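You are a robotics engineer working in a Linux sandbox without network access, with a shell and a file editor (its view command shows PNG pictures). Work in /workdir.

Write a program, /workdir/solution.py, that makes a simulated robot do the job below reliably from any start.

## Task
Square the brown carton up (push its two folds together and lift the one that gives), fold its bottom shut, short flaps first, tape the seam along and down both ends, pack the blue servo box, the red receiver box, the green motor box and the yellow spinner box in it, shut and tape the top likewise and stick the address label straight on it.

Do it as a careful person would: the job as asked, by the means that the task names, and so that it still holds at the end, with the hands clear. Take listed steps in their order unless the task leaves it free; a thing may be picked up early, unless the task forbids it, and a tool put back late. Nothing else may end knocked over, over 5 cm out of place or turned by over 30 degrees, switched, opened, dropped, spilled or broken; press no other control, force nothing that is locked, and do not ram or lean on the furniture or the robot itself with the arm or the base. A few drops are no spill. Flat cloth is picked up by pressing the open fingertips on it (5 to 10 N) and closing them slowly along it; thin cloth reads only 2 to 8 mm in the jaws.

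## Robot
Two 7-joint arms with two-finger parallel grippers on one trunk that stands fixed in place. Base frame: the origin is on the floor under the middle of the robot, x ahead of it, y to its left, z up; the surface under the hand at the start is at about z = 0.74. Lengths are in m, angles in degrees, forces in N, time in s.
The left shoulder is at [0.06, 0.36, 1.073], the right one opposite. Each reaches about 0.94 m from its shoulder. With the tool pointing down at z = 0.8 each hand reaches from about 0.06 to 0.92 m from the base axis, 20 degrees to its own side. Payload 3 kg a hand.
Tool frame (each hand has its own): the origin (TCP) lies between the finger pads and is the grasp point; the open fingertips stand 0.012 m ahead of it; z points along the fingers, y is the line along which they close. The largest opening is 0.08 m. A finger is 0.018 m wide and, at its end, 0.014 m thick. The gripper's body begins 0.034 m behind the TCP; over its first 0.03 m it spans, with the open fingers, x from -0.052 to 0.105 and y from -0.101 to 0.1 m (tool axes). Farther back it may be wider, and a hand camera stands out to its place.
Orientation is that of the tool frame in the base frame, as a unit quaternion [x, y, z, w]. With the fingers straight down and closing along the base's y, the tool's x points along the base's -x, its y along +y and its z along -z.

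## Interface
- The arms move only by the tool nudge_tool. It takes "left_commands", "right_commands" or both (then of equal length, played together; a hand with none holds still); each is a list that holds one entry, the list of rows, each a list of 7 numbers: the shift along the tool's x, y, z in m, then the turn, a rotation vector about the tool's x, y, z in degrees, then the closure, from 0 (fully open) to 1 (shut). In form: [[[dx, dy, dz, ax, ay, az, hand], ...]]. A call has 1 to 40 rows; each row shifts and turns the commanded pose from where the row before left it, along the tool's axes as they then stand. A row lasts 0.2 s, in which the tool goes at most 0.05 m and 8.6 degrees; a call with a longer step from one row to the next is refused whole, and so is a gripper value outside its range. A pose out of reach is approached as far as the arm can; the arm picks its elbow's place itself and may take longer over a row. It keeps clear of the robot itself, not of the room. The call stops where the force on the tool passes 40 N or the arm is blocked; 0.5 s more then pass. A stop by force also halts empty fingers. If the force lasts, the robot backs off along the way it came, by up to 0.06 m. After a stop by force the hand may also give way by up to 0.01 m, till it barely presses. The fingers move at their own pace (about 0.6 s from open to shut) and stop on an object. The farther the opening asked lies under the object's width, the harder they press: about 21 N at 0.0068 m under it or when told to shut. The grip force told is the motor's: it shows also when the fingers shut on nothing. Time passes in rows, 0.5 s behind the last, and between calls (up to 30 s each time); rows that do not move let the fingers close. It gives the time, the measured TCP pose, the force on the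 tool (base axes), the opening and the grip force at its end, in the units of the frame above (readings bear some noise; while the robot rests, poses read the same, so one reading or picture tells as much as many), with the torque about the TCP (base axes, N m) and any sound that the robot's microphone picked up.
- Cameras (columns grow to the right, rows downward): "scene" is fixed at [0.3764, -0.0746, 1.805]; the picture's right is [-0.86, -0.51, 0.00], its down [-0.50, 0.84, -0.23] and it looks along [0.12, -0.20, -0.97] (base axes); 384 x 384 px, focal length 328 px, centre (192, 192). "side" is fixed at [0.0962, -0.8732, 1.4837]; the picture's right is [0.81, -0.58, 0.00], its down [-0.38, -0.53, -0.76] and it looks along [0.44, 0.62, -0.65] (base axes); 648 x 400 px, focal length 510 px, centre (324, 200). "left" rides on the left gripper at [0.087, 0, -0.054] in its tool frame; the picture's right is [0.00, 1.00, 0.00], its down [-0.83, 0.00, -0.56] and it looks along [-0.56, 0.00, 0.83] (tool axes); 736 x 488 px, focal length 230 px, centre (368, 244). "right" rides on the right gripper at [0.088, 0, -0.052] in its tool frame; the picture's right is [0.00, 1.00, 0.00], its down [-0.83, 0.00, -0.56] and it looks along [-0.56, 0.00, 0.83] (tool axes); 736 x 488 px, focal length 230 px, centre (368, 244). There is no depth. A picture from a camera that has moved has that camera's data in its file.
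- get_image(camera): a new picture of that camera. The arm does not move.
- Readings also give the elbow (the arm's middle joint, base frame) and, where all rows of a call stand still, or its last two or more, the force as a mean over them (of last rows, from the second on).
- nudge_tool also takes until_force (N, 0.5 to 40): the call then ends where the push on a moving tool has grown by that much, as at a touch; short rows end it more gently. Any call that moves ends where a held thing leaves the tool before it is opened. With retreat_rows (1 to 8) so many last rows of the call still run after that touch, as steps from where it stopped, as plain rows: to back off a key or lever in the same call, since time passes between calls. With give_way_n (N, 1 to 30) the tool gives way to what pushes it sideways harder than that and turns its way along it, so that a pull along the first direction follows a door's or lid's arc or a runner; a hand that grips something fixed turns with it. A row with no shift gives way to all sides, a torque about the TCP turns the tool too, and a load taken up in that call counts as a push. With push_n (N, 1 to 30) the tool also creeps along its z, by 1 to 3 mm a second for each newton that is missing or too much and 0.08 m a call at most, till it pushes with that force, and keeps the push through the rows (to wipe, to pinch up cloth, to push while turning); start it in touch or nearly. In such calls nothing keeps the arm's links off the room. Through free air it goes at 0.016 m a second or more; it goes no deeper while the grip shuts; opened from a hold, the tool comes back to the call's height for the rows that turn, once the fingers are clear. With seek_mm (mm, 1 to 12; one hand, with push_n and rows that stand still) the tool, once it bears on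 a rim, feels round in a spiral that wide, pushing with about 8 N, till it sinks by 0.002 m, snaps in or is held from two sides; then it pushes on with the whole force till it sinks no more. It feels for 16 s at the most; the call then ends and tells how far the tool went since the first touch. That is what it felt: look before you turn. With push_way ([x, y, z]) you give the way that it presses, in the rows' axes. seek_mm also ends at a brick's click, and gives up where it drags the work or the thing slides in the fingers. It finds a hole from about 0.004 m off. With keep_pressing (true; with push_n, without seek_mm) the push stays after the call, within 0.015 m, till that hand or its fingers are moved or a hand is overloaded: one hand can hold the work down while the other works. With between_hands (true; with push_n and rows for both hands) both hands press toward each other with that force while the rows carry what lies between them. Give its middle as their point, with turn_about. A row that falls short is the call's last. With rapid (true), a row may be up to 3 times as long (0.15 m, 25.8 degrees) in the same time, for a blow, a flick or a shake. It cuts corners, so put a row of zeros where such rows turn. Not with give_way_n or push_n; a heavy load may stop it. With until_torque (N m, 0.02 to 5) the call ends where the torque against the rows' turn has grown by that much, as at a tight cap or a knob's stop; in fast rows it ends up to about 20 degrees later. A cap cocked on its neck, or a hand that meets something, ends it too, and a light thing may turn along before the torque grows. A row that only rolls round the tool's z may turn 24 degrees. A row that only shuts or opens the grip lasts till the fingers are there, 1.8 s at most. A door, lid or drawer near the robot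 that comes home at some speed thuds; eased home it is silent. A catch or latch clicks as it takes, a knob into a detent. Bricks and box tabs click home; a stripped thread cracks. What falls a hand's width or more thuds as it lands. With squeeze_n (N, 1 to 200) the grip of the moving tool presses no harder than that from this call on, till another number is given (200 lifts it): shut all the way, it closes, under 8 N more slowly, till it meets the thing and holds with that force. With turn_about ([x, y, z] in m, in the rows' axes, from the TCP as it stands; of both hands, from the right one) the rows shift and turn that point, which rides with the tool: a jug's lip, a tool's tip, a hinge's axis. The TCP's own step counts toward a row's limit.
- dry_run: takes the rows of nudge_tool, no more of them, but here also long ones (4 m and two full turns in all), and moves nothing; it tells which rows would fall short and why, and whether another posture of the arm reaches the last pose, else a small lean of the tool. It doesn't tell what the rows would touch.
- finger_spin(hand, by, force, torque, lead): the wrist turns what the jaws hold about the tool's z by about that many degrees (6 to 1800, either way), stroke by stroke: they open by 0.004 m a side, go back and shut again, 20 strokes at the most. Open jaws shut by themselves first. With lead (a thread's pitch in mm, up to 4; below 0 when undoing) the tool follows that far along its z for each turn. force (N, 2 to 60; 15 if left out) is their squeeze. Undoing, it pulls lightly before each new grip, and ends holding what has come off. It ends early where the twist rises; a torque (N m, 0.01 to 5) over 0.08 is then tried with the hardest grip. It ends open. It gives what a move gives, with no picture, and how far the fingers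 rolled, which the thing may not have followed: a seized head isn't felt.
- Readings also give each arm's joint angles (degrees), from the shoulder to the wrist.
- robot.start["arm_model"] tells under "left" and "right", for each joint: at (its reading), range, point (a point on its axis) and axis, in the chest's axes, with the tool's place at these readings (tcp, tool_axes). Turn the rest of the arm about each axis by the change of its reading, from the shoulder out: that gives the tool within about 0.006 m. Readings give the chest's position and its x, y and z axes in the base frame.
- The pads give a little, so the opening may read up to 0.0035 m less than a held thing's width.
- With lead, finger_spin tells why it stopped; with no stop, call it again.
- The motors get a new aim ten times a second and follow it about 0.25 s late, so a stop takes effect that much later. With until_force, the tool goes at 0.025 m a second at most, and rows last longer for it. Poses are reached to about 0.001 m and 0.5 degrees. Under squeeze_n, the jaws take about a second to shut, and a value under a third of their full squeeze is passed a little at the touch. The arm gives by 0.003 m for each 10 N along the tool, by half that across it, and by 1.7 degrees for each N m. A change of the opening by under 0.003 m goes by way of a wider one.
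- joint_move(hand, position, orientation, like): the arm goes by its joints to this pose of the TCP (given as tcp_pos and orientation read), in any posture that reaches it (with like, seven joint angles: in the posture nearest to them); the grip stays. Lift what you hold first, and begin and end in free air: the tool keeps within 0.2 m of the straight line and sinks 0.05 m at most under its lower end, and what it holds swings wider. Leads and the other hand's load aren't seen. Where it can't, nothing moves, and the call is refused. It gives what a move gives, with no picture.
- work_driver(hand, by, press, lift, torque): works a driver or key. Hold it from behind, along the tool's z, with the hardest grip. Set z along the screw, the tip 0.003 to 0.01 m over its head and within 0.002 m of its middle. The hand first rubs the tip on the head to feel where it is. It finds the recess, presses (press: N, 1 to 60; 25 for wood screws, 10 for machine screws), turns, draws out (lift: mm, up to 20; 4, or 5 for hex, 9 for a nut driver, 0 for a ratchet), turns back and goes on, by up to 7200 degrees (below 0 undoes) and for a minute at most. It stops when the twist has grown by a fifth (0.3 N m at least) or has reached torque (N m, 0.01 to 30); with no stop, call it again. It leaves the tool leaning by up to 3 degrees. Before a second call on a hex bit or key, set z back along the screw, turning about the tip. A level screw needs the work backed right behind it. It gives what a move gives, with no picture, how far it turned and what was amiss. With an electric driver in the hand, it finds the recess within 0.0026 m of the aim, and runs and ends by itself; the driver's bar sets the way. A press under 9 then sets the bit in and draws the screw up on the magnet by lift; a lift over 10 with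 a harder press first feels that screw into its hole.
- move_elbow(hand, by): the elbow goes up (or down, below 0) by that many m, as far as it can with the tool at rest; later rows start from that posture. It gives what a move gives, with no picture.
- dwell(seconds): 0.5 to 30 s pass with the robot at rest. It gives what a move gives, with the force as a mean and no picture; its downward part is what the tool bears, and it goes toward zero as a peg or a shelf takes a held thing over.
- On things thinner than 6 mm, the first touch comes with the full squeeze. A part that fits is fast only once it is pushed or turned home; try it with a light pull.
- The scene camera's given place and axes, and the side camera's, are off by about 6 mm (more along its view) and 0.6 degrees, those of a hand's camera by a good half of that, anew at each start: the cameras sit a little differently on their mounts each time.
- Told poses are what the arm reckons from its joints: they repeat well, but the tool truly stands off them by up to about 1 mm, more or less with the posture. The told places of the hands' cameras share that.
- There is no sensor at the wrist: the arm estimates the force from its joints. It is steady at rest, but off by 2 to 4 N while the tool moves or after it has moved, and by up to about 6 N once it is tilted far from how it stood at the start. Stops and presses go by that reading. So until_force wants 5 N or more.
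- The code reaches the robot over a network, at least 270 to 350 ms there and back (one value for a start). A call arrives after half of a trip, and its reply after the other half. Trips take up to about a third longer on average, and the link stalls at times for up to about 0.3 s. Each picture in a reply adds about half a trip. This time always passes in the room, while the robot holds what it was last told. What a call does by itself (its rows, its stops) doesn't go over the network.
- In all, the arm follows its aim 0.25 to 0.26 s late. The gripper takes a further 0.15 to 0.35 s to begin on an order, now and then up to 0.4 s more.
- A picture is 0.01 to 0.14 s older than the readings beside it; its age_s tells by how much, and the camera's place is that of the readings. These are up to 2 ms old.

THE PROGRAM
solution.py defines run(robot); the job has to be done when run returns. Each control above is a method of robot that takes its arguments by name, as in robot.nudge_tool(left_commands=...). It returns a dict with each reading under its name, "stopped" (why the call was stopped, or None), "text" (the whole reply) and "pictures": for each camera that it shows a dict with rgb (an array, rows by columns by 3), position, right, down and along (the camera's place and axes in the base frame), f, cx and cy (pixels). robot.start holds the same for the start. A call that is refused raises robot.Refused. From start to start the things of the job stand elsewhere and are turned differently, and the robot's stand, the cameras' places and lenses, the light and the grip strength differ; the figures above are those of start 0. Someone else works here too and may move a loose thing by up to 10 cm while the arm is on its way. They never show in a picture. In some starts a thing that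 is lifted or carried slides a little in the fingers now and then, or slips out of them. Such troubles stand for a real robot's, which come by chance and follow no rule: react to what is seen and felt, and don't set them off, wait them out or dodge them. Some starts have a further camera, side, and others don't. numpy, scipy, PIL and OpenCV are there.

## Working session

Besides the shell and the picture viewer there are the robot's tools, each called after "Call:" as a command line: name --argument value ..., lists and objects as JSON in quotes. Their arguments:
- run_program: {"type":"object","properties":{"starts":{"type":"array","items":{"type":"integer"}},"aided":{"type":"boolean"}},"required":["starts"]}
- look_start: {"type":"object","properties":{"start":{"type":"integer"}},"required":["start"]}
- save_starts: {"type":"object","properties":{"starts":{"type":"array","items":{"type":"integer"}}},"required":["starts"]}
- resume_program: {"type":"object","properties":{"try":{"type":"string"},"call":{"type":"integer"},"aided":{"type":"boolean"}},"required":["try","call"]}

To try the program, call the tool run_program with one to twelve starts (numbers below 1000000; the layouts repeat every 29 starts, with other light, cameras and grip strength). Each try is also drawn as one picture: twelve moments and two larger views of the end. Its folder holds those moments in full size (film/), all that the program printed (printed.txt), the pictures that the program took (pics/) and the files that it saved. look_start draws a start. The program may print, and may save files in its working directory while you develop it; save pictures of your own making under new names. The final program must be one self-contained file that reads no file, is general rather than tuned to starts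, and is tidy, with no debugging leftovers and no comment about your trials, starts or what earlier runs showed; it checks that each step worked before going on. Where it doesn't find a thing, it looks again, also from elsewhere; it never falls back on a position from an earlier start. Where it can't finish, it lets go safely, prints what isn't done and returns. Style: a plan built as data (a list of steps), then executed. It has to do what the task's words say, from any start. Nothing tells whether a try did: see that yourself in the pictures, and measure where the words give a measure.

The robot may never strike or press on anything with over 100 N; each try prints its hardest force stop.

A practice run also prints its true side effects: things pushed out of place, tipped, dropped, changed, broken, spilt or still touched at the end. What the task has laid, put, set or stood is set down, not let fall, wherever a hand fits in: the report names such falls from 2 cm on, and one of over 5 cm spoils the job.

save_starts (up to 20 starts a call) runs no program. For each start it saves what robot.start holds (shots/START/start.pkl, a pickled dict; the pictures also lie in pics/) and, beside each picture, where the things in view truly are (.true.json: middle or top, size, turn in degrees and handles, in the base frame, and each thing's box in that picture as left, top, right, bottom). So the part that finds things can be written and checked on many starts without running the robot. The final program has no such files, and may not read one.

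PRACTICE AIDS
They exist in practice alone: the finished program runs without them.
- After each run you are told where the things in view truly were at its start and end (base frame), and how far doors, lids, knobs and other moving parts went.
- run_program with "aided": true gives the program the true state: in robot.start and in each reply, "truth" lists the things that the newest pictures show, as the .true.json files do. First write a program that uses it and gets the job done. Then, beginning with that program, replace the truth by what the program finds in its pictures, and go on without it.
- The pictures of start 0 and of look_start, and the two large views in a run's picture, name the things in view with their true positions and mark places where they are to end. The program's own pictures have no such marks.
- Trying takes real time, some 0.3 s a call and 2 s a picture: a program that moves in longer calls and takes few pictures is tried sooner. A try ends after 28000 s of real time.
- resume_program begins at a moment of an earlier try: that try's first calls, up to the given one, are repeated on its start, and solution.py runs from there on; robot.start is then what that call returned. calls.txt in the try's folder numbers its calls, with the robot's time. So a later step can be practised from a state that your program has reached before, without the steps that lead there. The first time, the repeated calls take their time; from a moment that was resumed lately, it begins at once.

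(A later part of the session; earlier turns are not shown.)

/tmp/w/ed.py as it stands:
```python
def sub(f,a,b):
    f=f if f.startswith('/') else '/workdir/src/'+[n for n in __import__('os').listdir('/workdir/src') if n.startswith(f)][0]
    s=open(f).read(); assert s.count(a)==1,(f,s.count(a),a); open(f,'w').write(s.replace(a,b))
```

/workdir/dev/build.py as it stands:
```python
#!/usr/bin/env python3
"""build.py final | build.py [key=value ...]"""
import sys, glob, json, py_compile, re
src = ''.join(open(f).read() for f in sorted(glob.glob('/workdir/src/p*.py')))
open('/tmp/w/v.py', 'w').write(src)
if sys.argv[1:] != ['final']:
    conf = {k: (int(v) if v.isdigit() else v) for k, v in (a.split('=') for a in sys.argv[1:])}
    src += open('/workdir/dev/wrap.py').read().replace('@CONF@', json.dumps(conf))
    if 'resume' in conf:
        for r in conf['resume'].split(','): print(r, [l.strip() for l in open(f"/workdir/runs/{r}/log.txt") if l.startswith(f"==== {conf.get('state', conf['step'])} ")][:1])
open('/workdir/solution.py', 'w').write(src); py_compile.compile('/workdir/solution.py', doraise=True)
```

```bash
cd /workdir; cat src/p2_vision.py src/p5_eyes.py
```

```text
# ---------------------------------------------------------------- seeing

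CAMERA_AT, CAMERA_AXES = vec(0.087, 0, -0.053), frame(vec(-0.561, 0, 0.828), Y)


def view(eye, target, azimuth):
    """The hand's pose that aims its camera at the target, the picture's right along the azimuth."""
    R = frame(vec(*target) - eye, vec(cos(azimuth), sin(azimuth), 0)) @ CAMERA_AXES.T
    return vec(*eye) - R @ CAMERA_AT, R


def facing(x, y, z, target_z):
    """The view from (x, y, z) onto the vertical through the origin, the camera on the hand's far side from it."""
    return view((x, y, z), (0, 0, target_z), math.degrees(math.atan2(-y, -x)) + 90)


def rise(values, low, high):
    return np.clip((values - low) / (high - low), 0, 1)


def log_colours(rgb):
    red, green, blue = np.moveaxis(np.log(rgb + 4), -1, 0)
    return np.stack([red - green, green - blue, (red + green + blue) / 3], -1)


def brown(a, b):
    return (0.53 * a + 0.85 * b) * rise(np.abs(0.85 * a - 0.53 * b), 0.3, 0.15)


def unprinted(image):
    return cv2.morphologyEx(np.ascontiguousarray(image), cv2.MORPH_CLOSE, np.ones((7, 7)))


# How much a colour (red-green, green-blue, light; relative to the table) looks like each thing.
TONES = {
    "card": lambda a, b, light: rise(brown(a, b), 0.07, 0.35) * rise(brown(a, b), 0.8, 0.6),
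    "brown": lambda a, b, light: 0.53 * a + 0.85 * b,
    "table": lambda a, b, light: rise(np.abs(brown(a, b) - 0.15), 0.07, 0.13) * rise(light, -0.8, -0.45),
    "blue": lambda a, b, light: rise(np.minimum(-b, 0.1 - a), 0.05, 0.35),
    "red": lambda a, b, light: rise(a - np.abs(b - 0.12), 0.1, 0.6),
    "green": lambda a, b, light: rise(np.minimum(-a, b + 0.1), 0.05, 0.32),
    "yellow": lambda a, b, light: rise(np.minimum(b - 1.4 * a, b + 2 * a - 0.3), 0.08, 0.4),
    "gun": lambda a, b, light: rise(a + 0.2 * b, 0.27, 0.5),
    "dark": lambda a, b, light: rise(light, -0.25, -0.8) * rise(np.hypot(a, b), 0.3, 0.18),
    "paper": lambda a, b, light: unprinted(rise(light, -0.6, 0.3) * rise(np.hypot(a, b), 0.32, 0.1)),
    "light": lambda a, b, light: light,
    "mat": lambda a, b, light: -a,
}


class Picture:
    """What a hand's camera saw, and from where."""

    def __init__(self, hand, shot, opening, mount):
        self.hand, self.rgb = hand, np.asarray(shot["rgb"], np.float32)
        self.told = vec(*shot["position"]), np.column_stack([shot["right"], shot["down"], shot["along"]])
        self.focal, self.centre = shot["f"], vec(shot["cx"], shot["cy"]) - 0.5
        self.colour, self.tones = None, {}
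        self.correct(mount)
        self.free = np.ones(self.rgb.shape[:2], np.uint8)
        fingers = [[(x, side * (opening / 2 + out), z) for x, outs, z in ((0.011, (-0.003, 0.02), 0.015), (0.015, (0, 0.032), -0.034))
                    for out in outs] + [(-0.011, side * (opening / 2 - 0.003), 0.015)] for side in (-1, 1)]
        for part in fingers + [block((-0.05, -0.12, -0.06), (0.034, 0.12, -0.034))]:
            corners = self.told[0] + (np.array(part) - CAMERA_AT) @ CAMERA_AXES @ self.told[1].T
            cv2.fillConvexPoly(self.free, cv2.convexHull(self.project(corners).astype(np.int32)), 0)

    def correct(self, mount):
        """Apply the camera's offset and turn on its mount, both in its own axes."""
        self.eye, self.axes = self.told[0] + self.told[1] @ mount[:3], self.told[1] @ spin(mount[3:])

    def hide(self, pieces):
        """Leave out what these pieces cover."""
        self.free &= 1 - cv2.dilate(silhouette(self, pieces), np.ones((7, 7)))

    def project(self, points):
        local = (points - self.eye) @ self.axes
        return np.clip(self.centre + self.focal * local[..., :2] / np.maximum(local[..., 2:], 0.005), -5000, 5000)

    def rays(self, pixels):
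        rays = np.concatenate([(pixels - self.centre) / self.focal, np.ones(pixels.shape[:-1] + (1,))], -1) @ self.axes.T
        return rays / np.linalg.norm(rays, axis=-1, keepdims=True)

    def table_colours(self):
        """Log colours of the pixels that look at the middle of the table, as (red-green, green-blue, light)."""
        pixels = self.project(plane(np.arange(0.45, 0.8, 0.006), np.arange(-0.8, 0.0, 0.006), TABLE))
        return log_colours(self.read(self.rgb, pixels)[self.read(self.free, pixels) > 0])

    def balance(self, cast):
        """Take all colours relative to the table's."""
        seen = self.table_colours()
        grey = seen[np.abs(seen[:, :2] - cast).max(axis=1) < 0.05, 2]
        light = np.percentile(grey, 65) if len(grey) > 30 else math.log(180)
        self.colour = log_colours(cv2.GaussianBlur(self.rgb, (0, 0), 0.6)) - np.float32([*cast, light])

    def tone(self, kind):
        if kind not in self.tones:
            self.tones[kind] = np.ascontiguousarray(TONES[kind](*np.moveaxis(self.colour, -1, 0)), np.float32)
        return self.tones[kind]

    @staticmethod
    def read(image, pixels):
        flat = pixels.reshape(-1, 2).astype(np.float32)
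        padded = np.pad(flat, ((0, -len(flat) % 1024), (0, 0))).reshape(-1, 1024, 2)
        values = cv2.remap(image, padded, None, cv2.INTER_LINEAR, borderValue=0).reshape(-1, *image.shape[2:])
        return values[:len(flat)].reshape(pixels.shape[:-1] + image.shape[2:])


def plane(xs, ys, z):
    return np.stack(np.broadcast_arrays(xs[:, None], ys[None, :], z), -1)


def match_features(pictures):
    """Pixels that show the same spot in two pictures: (first, second, its pixels, the other's)."""
    pitch, low, sift = 0.001, vec(0.25, -1.0), cv2.SIFT_create(2500, contrastThreshold=0.02)
    grid, features = plane(np.arange(low[0], 1.1, pitch), np.arange(low[1], 0.45, pitch), TABLE + 0.03), []
    for picture in pictures:
        pixels = picture.project(grid)
        grey = picture.read(picture.rgb.mean(axis=2), pixels).astype(np.uint8)
        usable = (picture.read(picture.free, pixels) > 0) & (np.linalg.norm(grid - picture.eye, axis=-1) < 0.6)
        keys, codes = sift.detectAndCompute(grey, cv2.erode(usable.astype(np.uint8), np.ones((13, 13))))
        spots = np.array([(low[0] + key.pt[1] * pitch, low[1] + key.pt[0] * pitch, TABLE + 0.03) for key in keys])
        features.append((picture.project(spots), codes) if len(keys) > 1 else None)
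    matches = []
    for i, j in itertools.combinations(range(len(pictures)), 2):
        if features[i] and features[j]:
            good = [(a.queryIdx, a.trainIdx) for a, b in cv2.BFMatcher().knnMatch(features[i][1], features[j][1], k=2)
                    if a.distance < 0.75 * b.distance]
            if good:
                first, second = np.array(good).T
                matches.append((pictures[i], pictures[j], features[i][0][first], features[j][0][second]))
    return matches


def calibrate(pictures):
    """How each camera sits on its mount: so that the rays to the same spots meet."""
    matches = match_features(pictures)
    spread = np.tile(vec(0.003, 0.003, 0.003, 0.006, 0.006, 0.006), 2)

    def misses(mounts):
        for picture in pictures:
            picture.correct(mounts.reshape(2, 6)[HANDS.index(picture.hand)])
        gaps = [np.zeros(0)]
        for first, second, here, there in matches:
            across = np.cross(first.rays(here), second.rays(there))
            gaps.append(across @ (second.eye - first.eye) / np.linalg.norm(across, axis=1))
        return np.concatenate(gaps)

    mounts = np.zeros(12)
    for tolerance in (0.005, 0.002, 0.001, 0.0006):
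        close = np.abs(misses(mounts)) < 3 * tolerance
        mounts = least_squares(lambda m: np.concatenate([misses(m)[close] / tolerance, m / spread]),
                               mounts, x_scale=spread, loss="soft_l1").x
    return dict(zip(HANDS, mounts.reshape(2, 6)))


def table_cast(pictures):
    """The grey table's colour in these pictures of one camera."""
    seen = np.vstack([picture.table_colours() for picture in pictures])
    seen = seen[(np.abs(seen[:, :2]).max(axis=1) < 0.25) & (seen[:, 2] > np.percentile(seen[:, 2], 40)), :2]
    cast = np.median(seen, axis=0)
    return np.median(seen[np.abs(seen - cast).max(axis=1) < 0.06], axis=0)


def sample(pictures, kind, points, doubt=0.0):
    """The mean tone that the pictures show at the points."""
    total, count = 0.25 * doubt, doubt + 1e-6
    for picture in pictures:
        pixels = picture.project(points)
        seen = picture.read(picture.free, pixels)
        total, count = total + seen * picture.read(picture.tone(kind), pixels), count + seen
    return total / count


def table_edges(pictures):
    """The x of the table's front edge and the y where the green mat with the cloths begins."""
    xs, ys = np.arange(0.2, 0.6, 0.002), np.arange(-0.2, 0.3, 0.002)
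    table = sample(pictures, "table", plane(xs, np.arange(-0.7, -0.1, 0.01), TABLE))
    front = xs[4 + np.argmax(np.median(table[8:] - table[:-8], axis=1))]
    green = sample(pictures, "mat", plane(np.arange(front + 0.03, front + 0.4, 0.01), ys, TABLE))
    return front, ys[4 + np.argmax(np.median(green[:, 8:] - green[:, :-8], axis=0))]


def leaflet_foot(pictures):
    """The x at which the leaning leaflet stands: there the pictures agree on its drawings."""
    sheet = plane(np.arange(0.01, 0.13, 0.003), np.arange(-0.7, -0.25, 0.003), 0.0) @ turn(Y, -60).T + Z * TABLE

    def agreement(x):
        total, own = 0, 0
        for picture in pictures:
            pixels = picture.project(sheet + X * x)
            light = picture.read(picture.tone("light"), pixels)
            detail = np.clip(light - cv2.blur(light, (7, 7)), -0.2, 0.2)
            detail *= cv2.erode(picture.read(picture.free, pixels), np.ones((7, 7)))
            total, own = total + detail, own + detail ** 2
        return np.mean(total ** 2 - own)

    return max(np.arange(0.7, 1.05, 0.004), key=agreement)


# Shapes: each is a list of convex pieces, given by their corners in the frame of the thing's site.

def box_shape(size, base):
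    return [block((-size[0] / 2, -size[1] / 2, base), (size[0] / 2, size[1] / 2, base + size[2]))]


def tube_shape(angle):
    """The carton lying on a long wall, about that wall's middle, its short walls raised to the angle."""
    top = (0.15 * sin(angle) + 0.005) * Z - 0.15 * cos(angle) * Y
    bases = [block((-x, -y, TABLE), (x, y, TABLE))[::2]
             for x, y in ((HEIGHT, 0.105 + 0.0035 * sin(angle)), (TUBE, 0.102 + 0.0055 * sin(angle)))]
    return [np.vstack([base, base + top]) for base in bases]


def upright_shape(middle, near, far, right, left, skew=0.0):
    """The standing carton with its four upper flaps at these angles, and its short walls askew."""
    shear = np.array([X, turn(Z, skew) @ Y, Z])
    pieces = [block((-LENGTH - CARD, -WIDTH - CARD, TABLE), (LENGTH + CARD, WIDTH + CARD, middle + HEIGHT)) @ shear]
    for inward, angle in ((X, near), (-X, far), (Y, right), (-Y, left)):
        half, rise_by, span, yaw = (LENGTH, SHORT_HINGE, WIDTH, skew) if inward[0] else (WIDTH, HEIGHT, LENGTH, 0)
        axes = np.array([Z * cos(angle) + inward * sin(angle), np.cross(Z, inward), Z * sin(angle) - inward * cos(angle)])
        flap = block((0, 0.003 - span, -0.0015), (FLAP, span - 0.003, 0.0015))
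        pieces.append(flap @ axes @ turn(Z, -yaw) + Z * (middle + rise_by) - inward * half @ shear)
    return pieces


def lying(points, roll, pitch, z):
    """Points of the gun's own frame in that of its site."""
    return points @ (turn(Y, pitch) @ turn(X, roll)).T + Z * z


def gun_shape(*lie):
    roll = np.vstack([ring(ROLL, z, 20) for z in (-0.023, 0.023)]) + GUN_ROLL
    return [lying(piece, *lie) for piece in (roll, block(*GUN_HANDLE))]


def feeder_shape():
    return [block(*FEEDER)]


def label_shape(z):
    x, y = LABEL[0] / 2 + 0.0007, LABEL[1] / 2 + 0.0007
    return [block((-x, -y, z), (x, y, z))[::2]]


def standing(shape):
    """A model that takes a site, followed by the shape's own parameters."""
    return lambda values: [at(values[:3], piece) for piece in shape(*values[3:])]


def silhouette(picture, pieces):
    mask = np.zeros(picture.free.shape, np.uint8)
    for piece in pieces:
        cv2.fillConvexPoly(mask, cv2.convexHull(np.round(picture.project(piece) * 16).astype(np.int32)), 1, shift=4)
    return mask


def overlap(pictures, kind, pieces):
    """Grows with each pixel of the right tone that the pieces cover, and falls with each other one."""
    masks = [silhouette(picture, pieces) & picture.free for picture in pictures]
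    return sum((cv2.mean(picture.tone(kind), mask)[0] - 0.5) * cv2.countNonZero(mask) for picture, mask in zip(pictures, masks))


def outline(picture, pieces, reach):
    """Points of the pieces' outline: their weights over the corners, their normals, and how far out the tone ends."""
    corners, spots, first = picture.project(np.vstack(pieces)), [], 0
    for piece in pieces:
        hull = first + cv2.convexHull(corners[first:first + len(piece)].astype(np.float32), returnPoints=False)[:, 0]
        for a, b in zip(hull, np.roll(hull, -1)):
            count = min(int(np.linalg.norm(corners[b] - corners[a]) / 4 + 0.3), 60)
            spots += [(a, b, (k + 0.5) / count) for k in range(count)]
        first += len(piece)
    a, b, share = np.array(spots or [(0, 1, 0.5)]).T
    weights = np.eye(len(corners))[a.astype(int)] * (1 - share[:, None]) + np.eye(len(corners))[b.astype(int)] * share[:, None]
    points, along = weights @ corners, corners[b.astype(int)] - corners[a.astype(int)]
    normals = along[:, ::-1] * (1, -1) / (np.linalg.norm(along, axis=1, keepdims=True) + 1e-9)
    keep = picture.read(silhouette(picture, pieces), points + 3 * normals) == 0
    for offset in (-reach - 2, reach + 2):
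        keep &= picture.read(picture.free, points + offset * normals) > 0
    return weights[keep], normals[keep], points[keep]


def tone_edges(picture, kind, points, normals, reach):
    """How far along each normal the tone falls off, and whether it does so clearly."""
    offsets = np.arange(-reach - 1.5, reach + 1.6, 0.5)
    tone = picture.read(picture.tone(kind), points[:, None] + offsets[:, None] * normals[:, None])
    fall, offsets = tone[:, :-6] - tone[:, 6:], offsets[3:-3]
    peak = np.argmax(fall * (1 - 0.4 * np.abs(offsets) / reach), axis=1)
    weights = np.maximum(fall, 0) ** 2 * (np.abs(offsets - offsets[peak, None]) <= 2)
    return weights @ offsets / (weights.sum(axis=1) + 1e-9), fall[np.arange(len(fall)), peak] > 0.22


def fit(pictures, kind, model, guess, spread, reaches=(12, 8, 5, 4, 3, 3)):
    """Move a model till its outline lies on the tone's edges. Gives its parameters and the share that agrees."""
    values, spread, support = vec(*guess), vec(*spread), 0.0
    for reach in reaches:
        pieces = model(values)
        shapes = np.array([np.vstack(pieces)] + [np.vstack(model(values + 0.01 * step)) for step in np.diag(spread)])
        slopes, gaps, clear = [np.zeros((0, len(values)))], [np.zeros(0)], [np.zeros(0, bool)]
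        for picture in pictures:
            weights, normals, points = outline(picture, pieces, reach)
            if len(points):
                outward = np.sum(weights @ picture.project(shapes) * normals, axis=-1)
                slopes.append((outward[1:] - outward[0]).T / 0.01)
                for found, more in zip((gaps, clear), tone_edges(picture, kind, points, normals, reach)):
                    found.append(more)
        slopes, gaps, clear = np.vstack(slopes), np.concatenate(gaps), np.concatenate(clear)
        step = np.zeros(len(values))
        for _ in range(6):
            trust = slopes.T * clear / (1 + ((gaps - slopes @ step) / (0.3 * reach)) ** 2) ** 2
            step = np.linalg.solve(trust @ slopes + 9 * np.eye(len(values)), trust @ gaps - 9 * (values - guess) / spread)
        values = values + step * spread
        support = np.sum(clear & (np.abs(gaps - slopes @ step) < 1.6)) / max(len(gaps), 20)
    return values, support


def search(pictures, kind, pieces, yaws, region, count=1):
    """The likeliest sites of a shape within a region (x from, x to, y from, y to)."""
    pitch, border = 0.005, 66
    xs, ys = (np.arange(low - border * pitch, high + border * pitch, pitch) for low, high in (region[:2], region[2:]))
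    points = np.vstack([piece.mean(axis=0) + k * (piece - piece.mean(axis=0)) for piece in pieces for k in (0.92, 0.6)]
                       + [piece.mean(axis=0) + 0.92 * ((a + b) / 2 - piece.mean(axis=0))
                          for piece in pieces if len(piece) <= 8 for a, b in itertools.combinations(piece, 2)])
    levels = np.round(points[:, 2], 2)
    maps = {z: sample(pictures, kind, plane(xs, ys, z), doubt=0.5) for z in set(levels)}
    scores = np.zeros((len(yaws), len(xs) - 2 * border, len(ys) - 2 * border))
    for score, yaw in zip(scores, yaws):
        for (i, j), z in zip(np.round((points @ turn(Z, yaw).T)[:, :2] / pitch).astype(int) + border, levels):
            score += maps[z][i:i + score.shape[0], j:j + score.shape[1]]
    sites = []
    for _ in range(count):
        k, i, j = np.unravel_index(np.argmax(scores), scores.shape)
        sites.append(vec(xs[i + border], ys[j + border], yaws[k]))
        scores[:, max(i - 8, 0):i + 9, max(j - 8, 0):j + 9] = 0
    return sites


# ---------------------------------------------------------------- finding things

SURVEY = [
    (view((0.45, 0.02, 1.15), (0.72, -0.06, TABLE), 80), view((0.44, -0.5, 1.15), (0.66, -0.5, TABLE), 90)),
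    (view((0.42, 0.08, 1.02), (0.78, -0.2, TABLE), 52), view((0.44, -0.62, 1.02), (0.82, -0.42, TABLE), 118)),
    (view((0.58, 0.06, 1.08), (0.64, 0.01, TABLE), 55), view((0.6, -0.6, 1.08), (0.65, -0.57, TABLE), 125)),
    (view((0.66, 0.13, 1.12), (0.66, -0.17, TABLE), 0), view((0.58, -0.66, 1.12), (0.58, -0.38, TABLE), 180)),
]
SITE_SPREAD = (0.02, 0.02, 20)


class Eyes:
    """The cameras on the hands."""

    def __init__(self, robot, arms):
        self.robot, self.arms = robot, arms
        self.mounts, self.casts = {hand: np.zeros(6) for hand in HANDS}, {}

    def look(self, *hands, hiding=True):
        """Pictures by these hands' cameras; what the other hand may cover is left out."""
        pictures = [Picture(hand, self.robot.get_image(camera=hand)["pictures"][hand], self.arms.width(hand), self.mounts[hand])
                    for hand in hands]
        for picture in pictures if self.casts else ():
            other = HANDS[picture.hand == "left"]
            points = hand_points(self.arms.pose(other), self.arms.width(other))
            ahead = points[(points - picture.eye) @ picture.axes[:, 2] > 0.02]
            picture.hide([ahead] if hiding and len(ahead) else [])
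            picture.balance(self.casts[picture.hand])
        return pictures

    def survey(self, ceiling):
        """Pictures of the whole table. The first survey also calibrates the cameras."""
        pictures = []
        self.arms.opening.update(left=0.08, right=0.08)
        for pair in SURVEY:
            self.arms.travel(ceiling, *pair)
            pictures += self.look(*HANDS)
        if not self.casts:
            self.mounts = calibrate(pictures)
            for picture in pictures:
                picture.correct(self.mounts[picture.hand])
            self.casts = {hand: table_cast([p for p in pictures if p.hand == hand]) for hand in HANDS}
            for picture in pictures:
                picture.balance(self.casts[picture.hand])
        return pictures

    def slide_of(self, picture, kind, corners, bend, turns=(0,)):
        """How a thing has slid in the right hand, as (x, z, turn about y), and the support.

        Its corners are given in the tool's frame. It may also have bent or twisted about the axis bend.
        """
        p, R = self.arms.pose("right")

        def model(values):
            x, z, pitch, y, bent = values
            return [p + (corners @ (turn(Y, pitch) @ turn(bend, bent)).T + vec(x, y, z)) @ R.T]

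        values, support = likeliest((fit([picture], kind, model, vec(0, 0, degrees, 0, 0), (0.006, 0.005, 5, 0.001, 2),
                                         (24, 16, 12, 8, 5, 3, 3)) for degrees in turns), 0.85)
        return values[:3], support


def likeliest(candidates, enough=1.0):
    """Of (thing, support) pairs the best supported one, or the first that has enough."""
    best = None, -1.0
    for candidate in candidates:
        best = max(best, candidate, key=lambda entry: entry[1])
        if best[1] >= enough:
            break
    return best


def find(pictures, kind, pieces, yaws, region, turns=(0,), count=1, **options):
    """Fits of a rigid shape, each as (site, support)."""
    return [fit(pictures, kind, standing(lambda: pieces), site + Z * extra, SITE_SPREAD, **options)
            for site in search(pictures, kind, pieces, yaws, region, count) for extra in turns]


def find_gun(pictures, bench):
    """The gun on its proper side, or else in any way that it may have fallen."""
    def fits(lie, region, seen):
        return [(Gun(site, lie), support) for site, support in find(seen, "gun", gun_shape(*lie), np.arange(-180, 180, 6), region, count=2)]

    def tilted(gun):
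        values, support = fit(pictures, "gun", standing(gun_shape), (*gun.site, *gun.lie), SITE_SPREAD + (6, 6, 0.015))
        return Gun(values[:3], values[3:]), support - 0.08

    usual = bench.front + 0.05, bench.front + 0.65, -1.0, -0.35
    best = likeliest(fits(GUN_LIES[0], usual, [picture for picture in pictures if picture.hand == "right"]))
    if best[1] >= 0.6:
        return best
    anywhere = bench.front - 0.1, bench.front + 0.65, -1.0, bench.mat - 0.22
    found = [entry for lie in GUN_LIES for entry in fits(lie, anywhere, pictures)]
    return likeliest([best] + found + [tilted(gun) for gun, _ in found])


def find_feeder(pictures, bench):
    """The feeder, at the site of its label."""
    region, fits = (bench.front + 0.1, bench.front + 0.6, -0.35, bench.mat), []
    for site, support in find(pictures, "dark", feeder_shape(), np.arange(-45, 46, 6), region, (-30, 0, 30), 3):
        site, more = find_label(pictures, site)
        fits.append((Feeder(site), (support + more) / 2))
    return likeliest(fits)


def find_flat(pictures, bench):
    site, support = find(pictures, "card", tube_shape(2), np.arange(-90, 90, 6), bench.area())[0]
    return Carton(site, None, [2]), support


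def find_box(pictures, name, region, bases):
    """A box that stands on any of its faces, at one of these heights."""
    def fits(size, base):
        site, support = likeliest(find(pictures, name, box_shape(size, base), np.arange(0, 180, 15), region,
                                       range(0, 180, 30), 3, reaches=(6, 4, 3, 3)))
        return Box(site, size, base), support - 0.12 * (size != BOXES[name])

    a, b, c = BOXES[name]
    return likeliest((fits(size, base) for base in bases for size in ((a, b, c), (c, b, a), (a, c, b))), 0.65)


def find_stray_box(pictures, name, bench):
    """A box that may lie on something. The mat's rim counts less, since the mat and its cloths share the boxes' colours."""
    near, far, right, left = bench.area()
    on_table = find_box(pictures, name, (near - 0.02, far, right, left), TABLE + vec(0, 0.02, 0.04, 0.075, 0.115))
    on_mat, support = find_box(pictures, name, (near, far, left, left + 0.05), [TABLE + 0.003])
    return likeliest([on_table, (on_mat, support - 0.15)])


def find_label(pictures, site, z=LABEL_Z - 0.001, leeway=1):
    """The label near a site, lying flat at a height."""
    return fit(pictures, "paper", standing(lambda: label_shape(z)), site, leeway * vec(0.004, 0.004, 2), np.repeat((6 * leeway, 4, 3), 2))


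def tape_cover(pictures, carton):
    """The taped share of the seam, and of the upper part of the near and the far wall."""
    end, top = LENGTH + CARD, carton.top()

    def share(views, line):
        points = at(carton.site, line + vec(-0.055, -0.008, 0.008, 0.055)[:, None, None] * Y)
        browns = [sample([picture], "brown", points) for picture in views]
        return np.mean(np.max([np.min(b[1:3], axis=0) - np.mean(b[::3], axis=0) for b in browns], axis=0) > 0.13)

    walls = [share([p for p in pictures if side * (p.eye[0] - carton.site[0]) > end],
                   np.linspace((side * end, 0, top - 0.01), (side * end, 0, top - 0.035), 10)) for side in (-1, 1)]
    return [share(pictures, np.linspace((0.008 - end, 0, top), (end - 0.008, 0, top), 50)), *walls]
```

```bash
cd /workdir; cat src/p4_bench.py
```

```text
# ---------------------------------------------------------------- the things

class Carton:
    """Where the carton is and how it stands: lying (middle None) with its wall's angle, or upright with its flaps'."""

    def __init__(self, site, middle, angles, skew=0.0):
        self.site, self.middle, self.angles, self.skew = vec(*site), middle, vec(*angles), skew

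    def top(self):
        """The height of the shut flaps."""
        return self.middle + HEIGHT + CARD

    def shape(self, *angles):
        return tube_shape(angles[0]) if self.middle is None else upright_shape(self.middle, *angles)

    def pieces(self):
        return [at(self.site, piece) for piece in self.shape(*self.angles, self.skew)]

    def solids(self):
        """Blocks round the body and round each flap with the room under it, since a hand's points could straddle thin card."""
        pieces = self.shape(*self.angles, self.skew)
        clouds = [np.vstack(pieces)] if self.middle is None else [np.vstack([piece, piece * (0.6, 0.5, 0) + Z * TABLE]) for piece in pieces]
        return [Solid(at(self.site, block(cloud.min(axis=0), cloud.max(axis=0)))) for cloud in clouds]

    def fitted(self, pictures, values, leeway, **options):
        """The carton fitted to the pictures from these values on, and the share of its outline that agrees."""
        spread = SITE_SPREAD + (leeway,) * len(self.angles) + (2,)
        values, support = fit(pictures, "card", standing(self.shape), values, spread, **options)
        return Carton(values[:3], self.middle, values[3:-1], values[-1]), support

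    def values(self):
        return vec(*self.site, *self.angles, self.skew)

    def refit(self, pictures):
        """The carton as the pictures show it near its site, with any angles."""
        choices = np.arange(2, 120, 8) if self.middle is None else np.arange(-110, 91, 10)
        model, values = standing(self.shape), self.fitted(pictures, self.values(), 5)[0].values()
        for index in range(3, len(values) - 1):
            trials = [np.where(np.arange(len(values)) == index, angle, values) for angle in (values[index], *choices)]
            values = max(trials, key=lambda trial: overlap(pictures, "card", model(trial)) - 2 * abs(trial - values).sum())
        return self.fitted(pictures, values, 10)

    def seek(self, pictures, reach=0.14):
        """The same, if it may have been moved."""
        found, (x, y, yaw) = self.refit(pictures), self.site
        others = [(2,), (30,), (60,), (88,)] if self.middle is None else [found[0].angles]
        for turned, angles in itertools.product((0, -60, 60), [self.angles] + others):
            if found[1] < 0.55:
                region = x - reach, x + reach, y - reach, y + reach
                site = search(pictures, "card", self.shape(*angles), yaw + turned + np.arange(-30, 31, 6), region)[0]
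                found = max(found, Carton(site, self.middle, angles).refit(pictures), key=lambda entry: entry[1])
        return found


Grasp = namedtuple("Grasp", "shortfall hand quarter tilt askew")


class Box:
    """A box, with its size as it stands and the height that it stands on."""

    def __init__(self, site, size, base=TABLE):
        self.site, self.size, self.base = vec(*site), size, base

    def corners(self):
        return at(self.site, box_shape(self.size, self.base)[0])

    def solids(self):
        return [Solid(self.corners())]

    def pose(self, grasp, askew=0):
        R = turn(Z, self.site[2] + 90 * grasp.quarter + askew) @ DOWN @ turn(Y, grasp.tilt)
        return vec(*self.site[:2], self.base + self.size[2] - 0.001), R

    def width(self, grasp):
        return self.size[1 - grasp.quarter % 2]

    def opening(self, grasp):
        return min(self.width(grasp) + 0.022, 0.08)


class Gun:
    """The tape gun. Unless it lies on its proper side, its side plate makes the fingers take it farther out."""

    def __init__(self, site, lie=GUN_LIES[0]):
        self.site, self.lie = vec(*site), lie
        self.quarter = round(lie[0] / 90)
        self.out = 0.025 if self.quarter else 0.0

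    def middle(self):
        return beside(self.site, -0.14, 0.05)

    def pieces(self):
        return [at(self.site, piece) for piece in gun_shape(*self.lie)]

    def blocks(self):
        parts = [block((-x, -y, -0.029), (x, y, 0.029)) + GUN_ROLL for x, y in ((0.055, 0.03), (0.03, 0.055))]
        parts += [block((-0.07, -0.013, -0.029), (0.013, 0.03, 0.029)), block(*GUN_HANDLE)]
        return [at(self.site, lying(part, *self.lie)) for part in parts]

    def solids(self):
        return [Solid(corners) for corners in self.blocks()]

    def grasp(self, backward=0, out=0.0, tilt=0):
        """The hand's pose on the handle, so far out toward its end, or with out None on the low knob of the roll's hub.

        Its camera is over the handle's end at 0 and on the other side at 180."""
        axes = turn(Y, self.lie[1]) @ turn(X, wrap(self.lie[0], 90))
        R = axes @ turn(Z, backward) @ DOWN @ turn(Y, tilt)
        if out is None:
            point = lying(GUN_ROLL + Z * (HUB + 0.009 * abs(sin(tilt))), *self.lie) - 0.012 * R[:, 2]
        else:
            point = lying(GUN_GRASP - X * (self.out + out), *self.lie) + axes[:, 2] * GRASP_OFFSET
        return placed(self.site, [(point, R)])[0]

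    def holds(self):
        """All the ways to grasp it for drawing it along, the surest first."""
        on_knob = [] if self.quarter else itertools.product(range(0, 360, 45), [None], (0, -8, 8, -16, 16))
        return [*itertools.product((0, 180), (0, 0.045, 0.082), (0, -15, 15, -30, 30)), *on_knob]

    def drawn(self, pivot, x, y, yaw):
        """The gun, turned about a point and shifted."""
        return Gun(beside((pivot[0] + x, pivot[1] + y, yaw), *self.site[:2] - pivot[:2], self.site[2]), self.lie)

    def load(self, *hold):
        """Points all over the gun, in the frame of the tool that grasps it."""
        p, R = self.grasp(*hold)
        return (thinned(filled(self.blocks()), 0.02) - p) @ R


class Feeder:
    def __init__(self, site):
        self.site = vec(*site)

    def solids(self):
        label = block((-LABEL[0] / 2, -0.046, TABLE), (LABEL[0] / 2, 0.046, LABEL_Z + 0.002))
        return [Solid(at(self.site, corners)) for corners in (block(*FEEDER), label)]


# ---------------------------------------------------------------- where to work

ELBOW_ROOM = 0.012
PACKING_TILTS, ANY_TILTS = (22, 12, 30), (10, 0, 22, -12, 34, 46)


def filled(pieces):
    """Points all over the pieces."""
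    return np.vstack([a + (b - a) * np.linspace(0, 1, 2 + int(np.linalg.norm(b - a) / 0.025))[:, None]
                      for piece in pieces for a, b in itertools.combinations(piece, 2)])


def thinned(points, pitch=0.012):
    return points[np.unique(np.round(points / pitch), axis=0, return_index=True)[1]]


def lack(needed, had):
    return np.maximum(needed - had, 0)


class Stage:
    """The room that the hands and the carton need at one place of work, in the carton's frame."""

    def __init__(self, wish, footing, pieces, pairs=(), left=(), right=(), nearest=0.0):
        self.wish, self.footing, self.nearest = vec(*wish), footing, nearest
        self.poses = {"left": [*left, *(pair[0] for pair in pairs)], "right": [*right, *(pair[1] for pair in pairs)]}
        points = np.vstack([filled(pieces)] + [hand_points(pose) for hand in HANDS for pose in self.poses[hand]])
        self.points = thinned(points[(points[:, 2] < TABLE + 0.11) | (points[:, 0] > 0.16)])

    def costs(self, bench, sites):
        """How unfit each of these sites, all of one yaw, is for the work."""
        shifts, yaw = (sites * (1, 1, 0))[:, None], (0, 0, sites[0, 2])
        points = at(yaw, self.points) + shifts
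        room = clearance(points, bench.fixtures())
        cost = 3 * lack(0.02, room) + 12 * lack(0.006, room) + 4 * lack(max(bench.front + self.footing, self.nearest), sites[:, 0])
        for hand in HANDS:
            p, R = map(np.array, zip(*placed(yaw, self.poses[hand])))
            cost += 8 * lack(strain(hand, p + shifts, R).max(axis=1), 0)
        for box in bench.boxes.values():
            cost += 0.012 * (clearance(points, box.solids()) < ELBOW_ROOM)
        return cost + np.linalg.norm((sites - self.wish) * (0.5, 1, 0.002), axis=1)

    def cost(self, bench, site):
        return self.costs(bench, vec(*site)[None])[0]

    def best_site(self, bench, extra=lambda sites: 0):
        xs, ys = self.wish[0] + ramp(-0.09, 0.09, 0.01), self.wish[1] + ramp(-0.09, 0.06, 0.01)
        grids = [plane(xs, ys, yaw).reshape(-1, 3) for yaw in (-10, -5, 0, 5, 10)]
        return np.vstack(grids)[np.argmin(np.concatenate([self.costs(bench, sites) + extra(sites) for sites in grids]))]


def tape_poses(top):
    """The gun's extremes, with some to spare at the near end, where the elbow is bent most."""
    return [taping(LENGTH + 0.022, top - 0.055, 112), taping(LENGTH, top, 110), taping(-LENGTH - 0.01, top, 20),
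            taping(-LENGTH - 0.01, top - 0.055, 20), taping(-LENGTH - 0.05, top - 0.055, 55), taping(-LENGTH - 0.055, top, 45)]


def stages():
    """The places where the carton is opened, where its bottom is shut, where it is packed, and labelled."""
    high, low = ON_FLAPS + HEIGHT + CARD, ON_BOTTOM + HEIGHT + CARD
    return {
        "lying": Stage((0.53, -0.3, 0), 0.09, tube_shape(2) + tube_shape(90) + tube_shape(135),
                       [(backstop(angle, -0.012), in_fold(angle, -0.012)) for angle in (2, 24, 60, 90)]
                       + [clamp(TABLE + 0.108, LENGTH + out, 35, 0) for out in (0, 0.03)]),
        "bottom up": Stage((0.565, -0.31, 5), 0.115, [np.vstack([ring(0.135, z) for z in (TABLE, high)])],
                           [clamp(ON_FLAPS, LENGTH + 0.03, 15, 90), placed((0, 0, 90), on_short_flaps(-25)),
                            on_long_flaps(ON_FLAPS, -25), clamp(ON_FLAPS - 0.015, WIDTH + 0.02, 35, -90),
                            clamp(ON_FLAPS - 0.015, WIDTH, 35, -90)],
                           [over_seam(high, 0), beside_seam(high, 0)], tape_poses(high), 0.53),
        "top up": Stage((0.545, -0.315, 5), 0.105, upright_shape(ON_BOTTOM, -60, -25, -125, -125),
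                        [clamp(ON_BOTTOM + 0.015, WIDTH + out, 28, 90) for out in (0, 0.03)]
                        + [in_long_flaps(-125), on_long_flaps(ON_BOTTOM, -78)],
                        [on_rim(0), over_seam(low, 0), beside_seam(low, 0)], tape_poses(low) + [on_short_flap(X, -48)], 0.515),
        "label": Stage((0.56, -0.31, 3), 0.08, upright_shape(ON_BOTTOM, 90, 90, 90, 90), [],
                       [on_label(0.015, 0), on_label(0.1, 0)], [laying(angle) for angle in (51, 13)]),
    }


class Bench:
    """What is known of the table and the things on it."""

    def __init__(self, front, mat, leaflet):
        self.front, self.mat, self.leaflet = front, mat, leaflet
        self.feeder = self.gun = None
        self.boxes, self.misses = {}, []

    def area(self):
        return self.front, self.front + 0.52, self.mat - 0.85, self.mat - 0.015

    def fixtures(self, gun=True):
        leaflet = Solid(block((0, -0.8, 0), (0.1, -0.2, 0.3)) @ turn(Y, 30).T + vec(self.leaflet, 0, TABLE))
        kit = Solid(block((0, self.mat - 1.2, TABLE), (1.2, self.mat - 0.88, TABLE + 0.075)))
        return [leaflet, kit] + self.feeder.solids() + (self.gun.solids() if gun else [])

    def solids(self, but=None):
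        """Everything on the table except the carton and the named thing."""
        return self.fixtures(but != "gun") + [box.solids()[0] for name, box in self.boxes.items() if name != but]

    def shortfall(self, hand, pose, opening, solids):
        """What a hand lacks in room and reach to come to a pose on a box, and a lesser cost for comfort."""
        cloths = Solid(block((0, self.mat + 0.015, TABLE), (1.2, 0.6, TABLE + 0.095)))
        way = pose, backed(pose, 0.03), backed(pose, 0.075), moved(backed(pose, 0.075), Z * 0.05)
        points = np.vstack([hand_points(station, opening) for station in way] + [under_wrist(hand, pose)])
        twist = wrist_turn(hand, pose)
        room, from_cloths = min(clearance(points, solids), points[:, 2].min() - TABLE), clearance(points, [cloths])
        missed = sum(other == hand and agree(tried, pose, 0.012, 23) for other, tried in self.misses)
        return (lack(0.005, room) + lack(strain(hand, *pose), 0.012) + 0.001 * lack(twist, 138) + 0.35 * lack(0, from_cloths)
                + 0.02 * missed,
                0.1 * lack(0.015, min(room, from_cloths)) + 3e-6 * twist)

    def best_grasp(self, box, solids, tilts=ANY_TILTS, hands=HANDS):
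        """The grasp with most room and easiest reach."""
        ranked = []
        for choice in itertools.product(hands, range(4), tilts, (0, -12, 12)):
            grasp = Grasp(0, *choice)
            shortfall, cost = self.shortfall(grasp.hand, box.pose(grasp, grasp.askew), box.opening(grasp), solids)
            cost += 2e-5 * (abs(grasp.tilt - tilts[0]) + 4 * abs(grasp.askew)) + 0.02 * box.width(grasp) + 5e-4 * (grasp.hand == "left")
            ranked.append((shortfall + cost, grasp._replace(shortfall=shortfall)))
        return min(ranked)[1]

    def packing_grasp(self, box, solids):
        return self.best_grasp(box, solids, PACKING_TILTS, ["right"])

    def slide(self, start, goal):
        """The sites through which the flat carton is best drawn from one site to another. It turns only while it slides."""
        points, fixtures = thinned(filled(tube_shape(2))), self.fixtures()
        first, last = beside(start, 0, -0.075), beside(goal, 0, -0.075)
        ways = [np.vstack([np.linspace(first, first + (last - first) * shares + vec(*detour, 0), 7),
                           np.linspace(first + (last - first) * shares + vec(*detour, 0), last, 7)[1:]])
                for shares in ((0.5, 0.5, 0.5), (0.7, 0.7, 0.1), (0.1, 0.1, 0.9), (1, 0, 0.5), (0, 1, 0.5))
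                for detour in ((0, 0), (-0.025, 0), (0, 0.02), (0, -0.02))]

        def cost(way):
            room = clearance(np.array([at(beside(site, 0, 0.075), points) for site in way]), fixtures)
            length = np.linalg.norm(np.diff(way[:, :2], axis=0), axis=1).sum()
            return np.sum(lack(0.015, room)) + 0.05 * length + 0.2 * lack(0.003 * abs(goal[2] - start[2]), length)

        return [beside(site, 0, 0.075) for site in min(ways, key=cost)]

    def spot_for(self, name, grasp, busy, carton):
        """The box put down anew, out of the busy points, where it can be taken from beside the carton's solids."""
        box, solids = self.boxes[name], self.solids(name)
        on_gun = hand_points(self.gun.grasp(), 0.075)
        busy = np.vstack([busy, on_gun[on_gun[:, 2] < TABLE + 0.075]])
        grid = plane(ramp(self.front + 0.045, 0.84, 0.015), ramp(self.mat - 0.78, self.mat - 0.04, 0.015), TABLE + 0.02).reshape(-1, 3)
        room = np.minimum(clearance(grid[:, None], solids), cKDTree(busy[:, :2]).query(grid[:, :2])[0])
        costs = (6 * lack(0.06, room) + 0.3 * np.linalg.norm(grid[:, :2] - box.site[:2], axis=1)
                 + 6 * lack(strain(grasp.hand, grid, DOWN), 0.03))
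        ranked = []
        for index, heading in itertools.product(np.argsort(costs)[:90], (0, 90, 180, -90)):
            there = Box((*grid[index, :2], heading - 90 * grasp.quarter), box.size)
            shortfall = (self.shortfall(grasp.hand, there.pose(grasp), box.opening(grasp), solids)[0]
                         + lack(0.014, clearance(busy, there.solids())) + lack(0.012, clearance(filled([there.corners()]), solids)))
            ranked.append((costs[index] + 30 * shortfall + 1e-4 * abs(wrap(there.site[2] - box.site[2])), there))
        ranked = sorted(ranked, key=lambda entry: entry[0])[:30]
        return min(ranked, key=lambda entry: entry[0] + 20 * self.packing_grasp(entry[1], solids + carton).shortfall)[1]

    def gun_hold(self, gun, carton, holds=((0,), (180,))):
        """Of these ways to grasp the gun, the one that lacks least, after what it lacks."""
        solids = self.solids("gun") + carton + gun.solids()[:-1]
        ranked = [(round(self.shortfall("right", gun.grasp(*hold), GUN_OPENING, solids)[0], 3), hold) for hold in holds]
        return min(ranked, key=lambda entry: entry[0])

    def gun_drag(self, hold, carton):
        """The gun all along the way on which a hand with this hold draws it into the open."""
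        pivot, solids = self.gun.grasp(*hold)[0], self.solids("gun") + carton
        ways = [[self.gun.drawn(pivot, x * k, y * k, yaw * k ** 2) for k in np.arange(1, 13) / 12]
                for x in ramp(-0.2, 0.1, 0.05) for y in (0.12, 0.06, 0.02, 0, -0.02, -0.06, -0.12, -0.18, -0.24) for yaw in ramp(-60, 60, 30)]
        load = self.gun.load(*hold)

        def cost(way):
            poses = [gun.grasp(*hold) for gun in way]
            room = clearance(np.array([np.vstack([load @ R.T + p, hand_points((p, R))]) for p, R in poses]), solids)
            return (6 * lack(0.01, room).mean() + 60 * lack(0, room[4:]).max() + lack(self.front + 0.06, way[-1].middle()[0])
                    + 0.01 * gap(way[-1].site, self.gun.site)
                    + 3 * self.gun_hold(way[-1], carton)[0] + 3 * self.gun_hold(way[-1], carton, [hold])[0])

        return min(ways, key=cost)

    def gun_way(self, first, last, load, carton):
        """The right hand's way with the gun, no higher than the table and the things on it demand."""
        solids = self.solids("gun") + carton + [Solid(block((0, -2, 0), (2, 2, TABLE)))]
        way, levels = [within_reach("right", pose) for pose in blend("right", first, last, 20)], TABLE + np.arange(0.03, 0.5, 0.01)

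        def lowest(p, R):
            points = np.vstack([load @ R.T, hand_points((0, R), 0.02)]) + p * (1, 1, 0)
            return levels[clearance(points + levels[:, None, None] * Z, solids) < 0.03].max(initial=levels[0]) + 0.01

        heights = vec(first[0][2], *(lowest(*pose) for pose in way[1:-1]), last[0][2])
        apart = np.abs(np.subtract.outer(range(len(way)), range(len(way))))
        heights = np.max(heights - 0.03 * lack(apart, 1), axis=1)
        return [(vec(*p[:2], z), R) for (p, R), z in zip(way, heights)] + [last]
```

```bash
cd /tmp/w; python3 - <<'E'
from ed import sub
sub('p7', "except (Trouble, robot.Refused, ValueError) as trouble:", "except (Trouble, robot.Refused, ValueError, IndexError, cv2.error) as trouble:")
E
cd /workdir; dev/build.py final; cp -r src /tmp/w/src_098; cp solution.py /tmp/w/final_098.py; wc solution.py; grep -nE "truth|open\(|pickle|import " solution.py
```

```text
  2170  13068 109568 solution.py
8:import contextlib
9:import itertools
10:import math
11:from collections import namedtuple
13:import cv2
14:import numpy as np
15:from scipy.optimize import least_squares
16:from scipy.spatial import cKDTree
17:from scipy.spatial.transform import Rotation
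```

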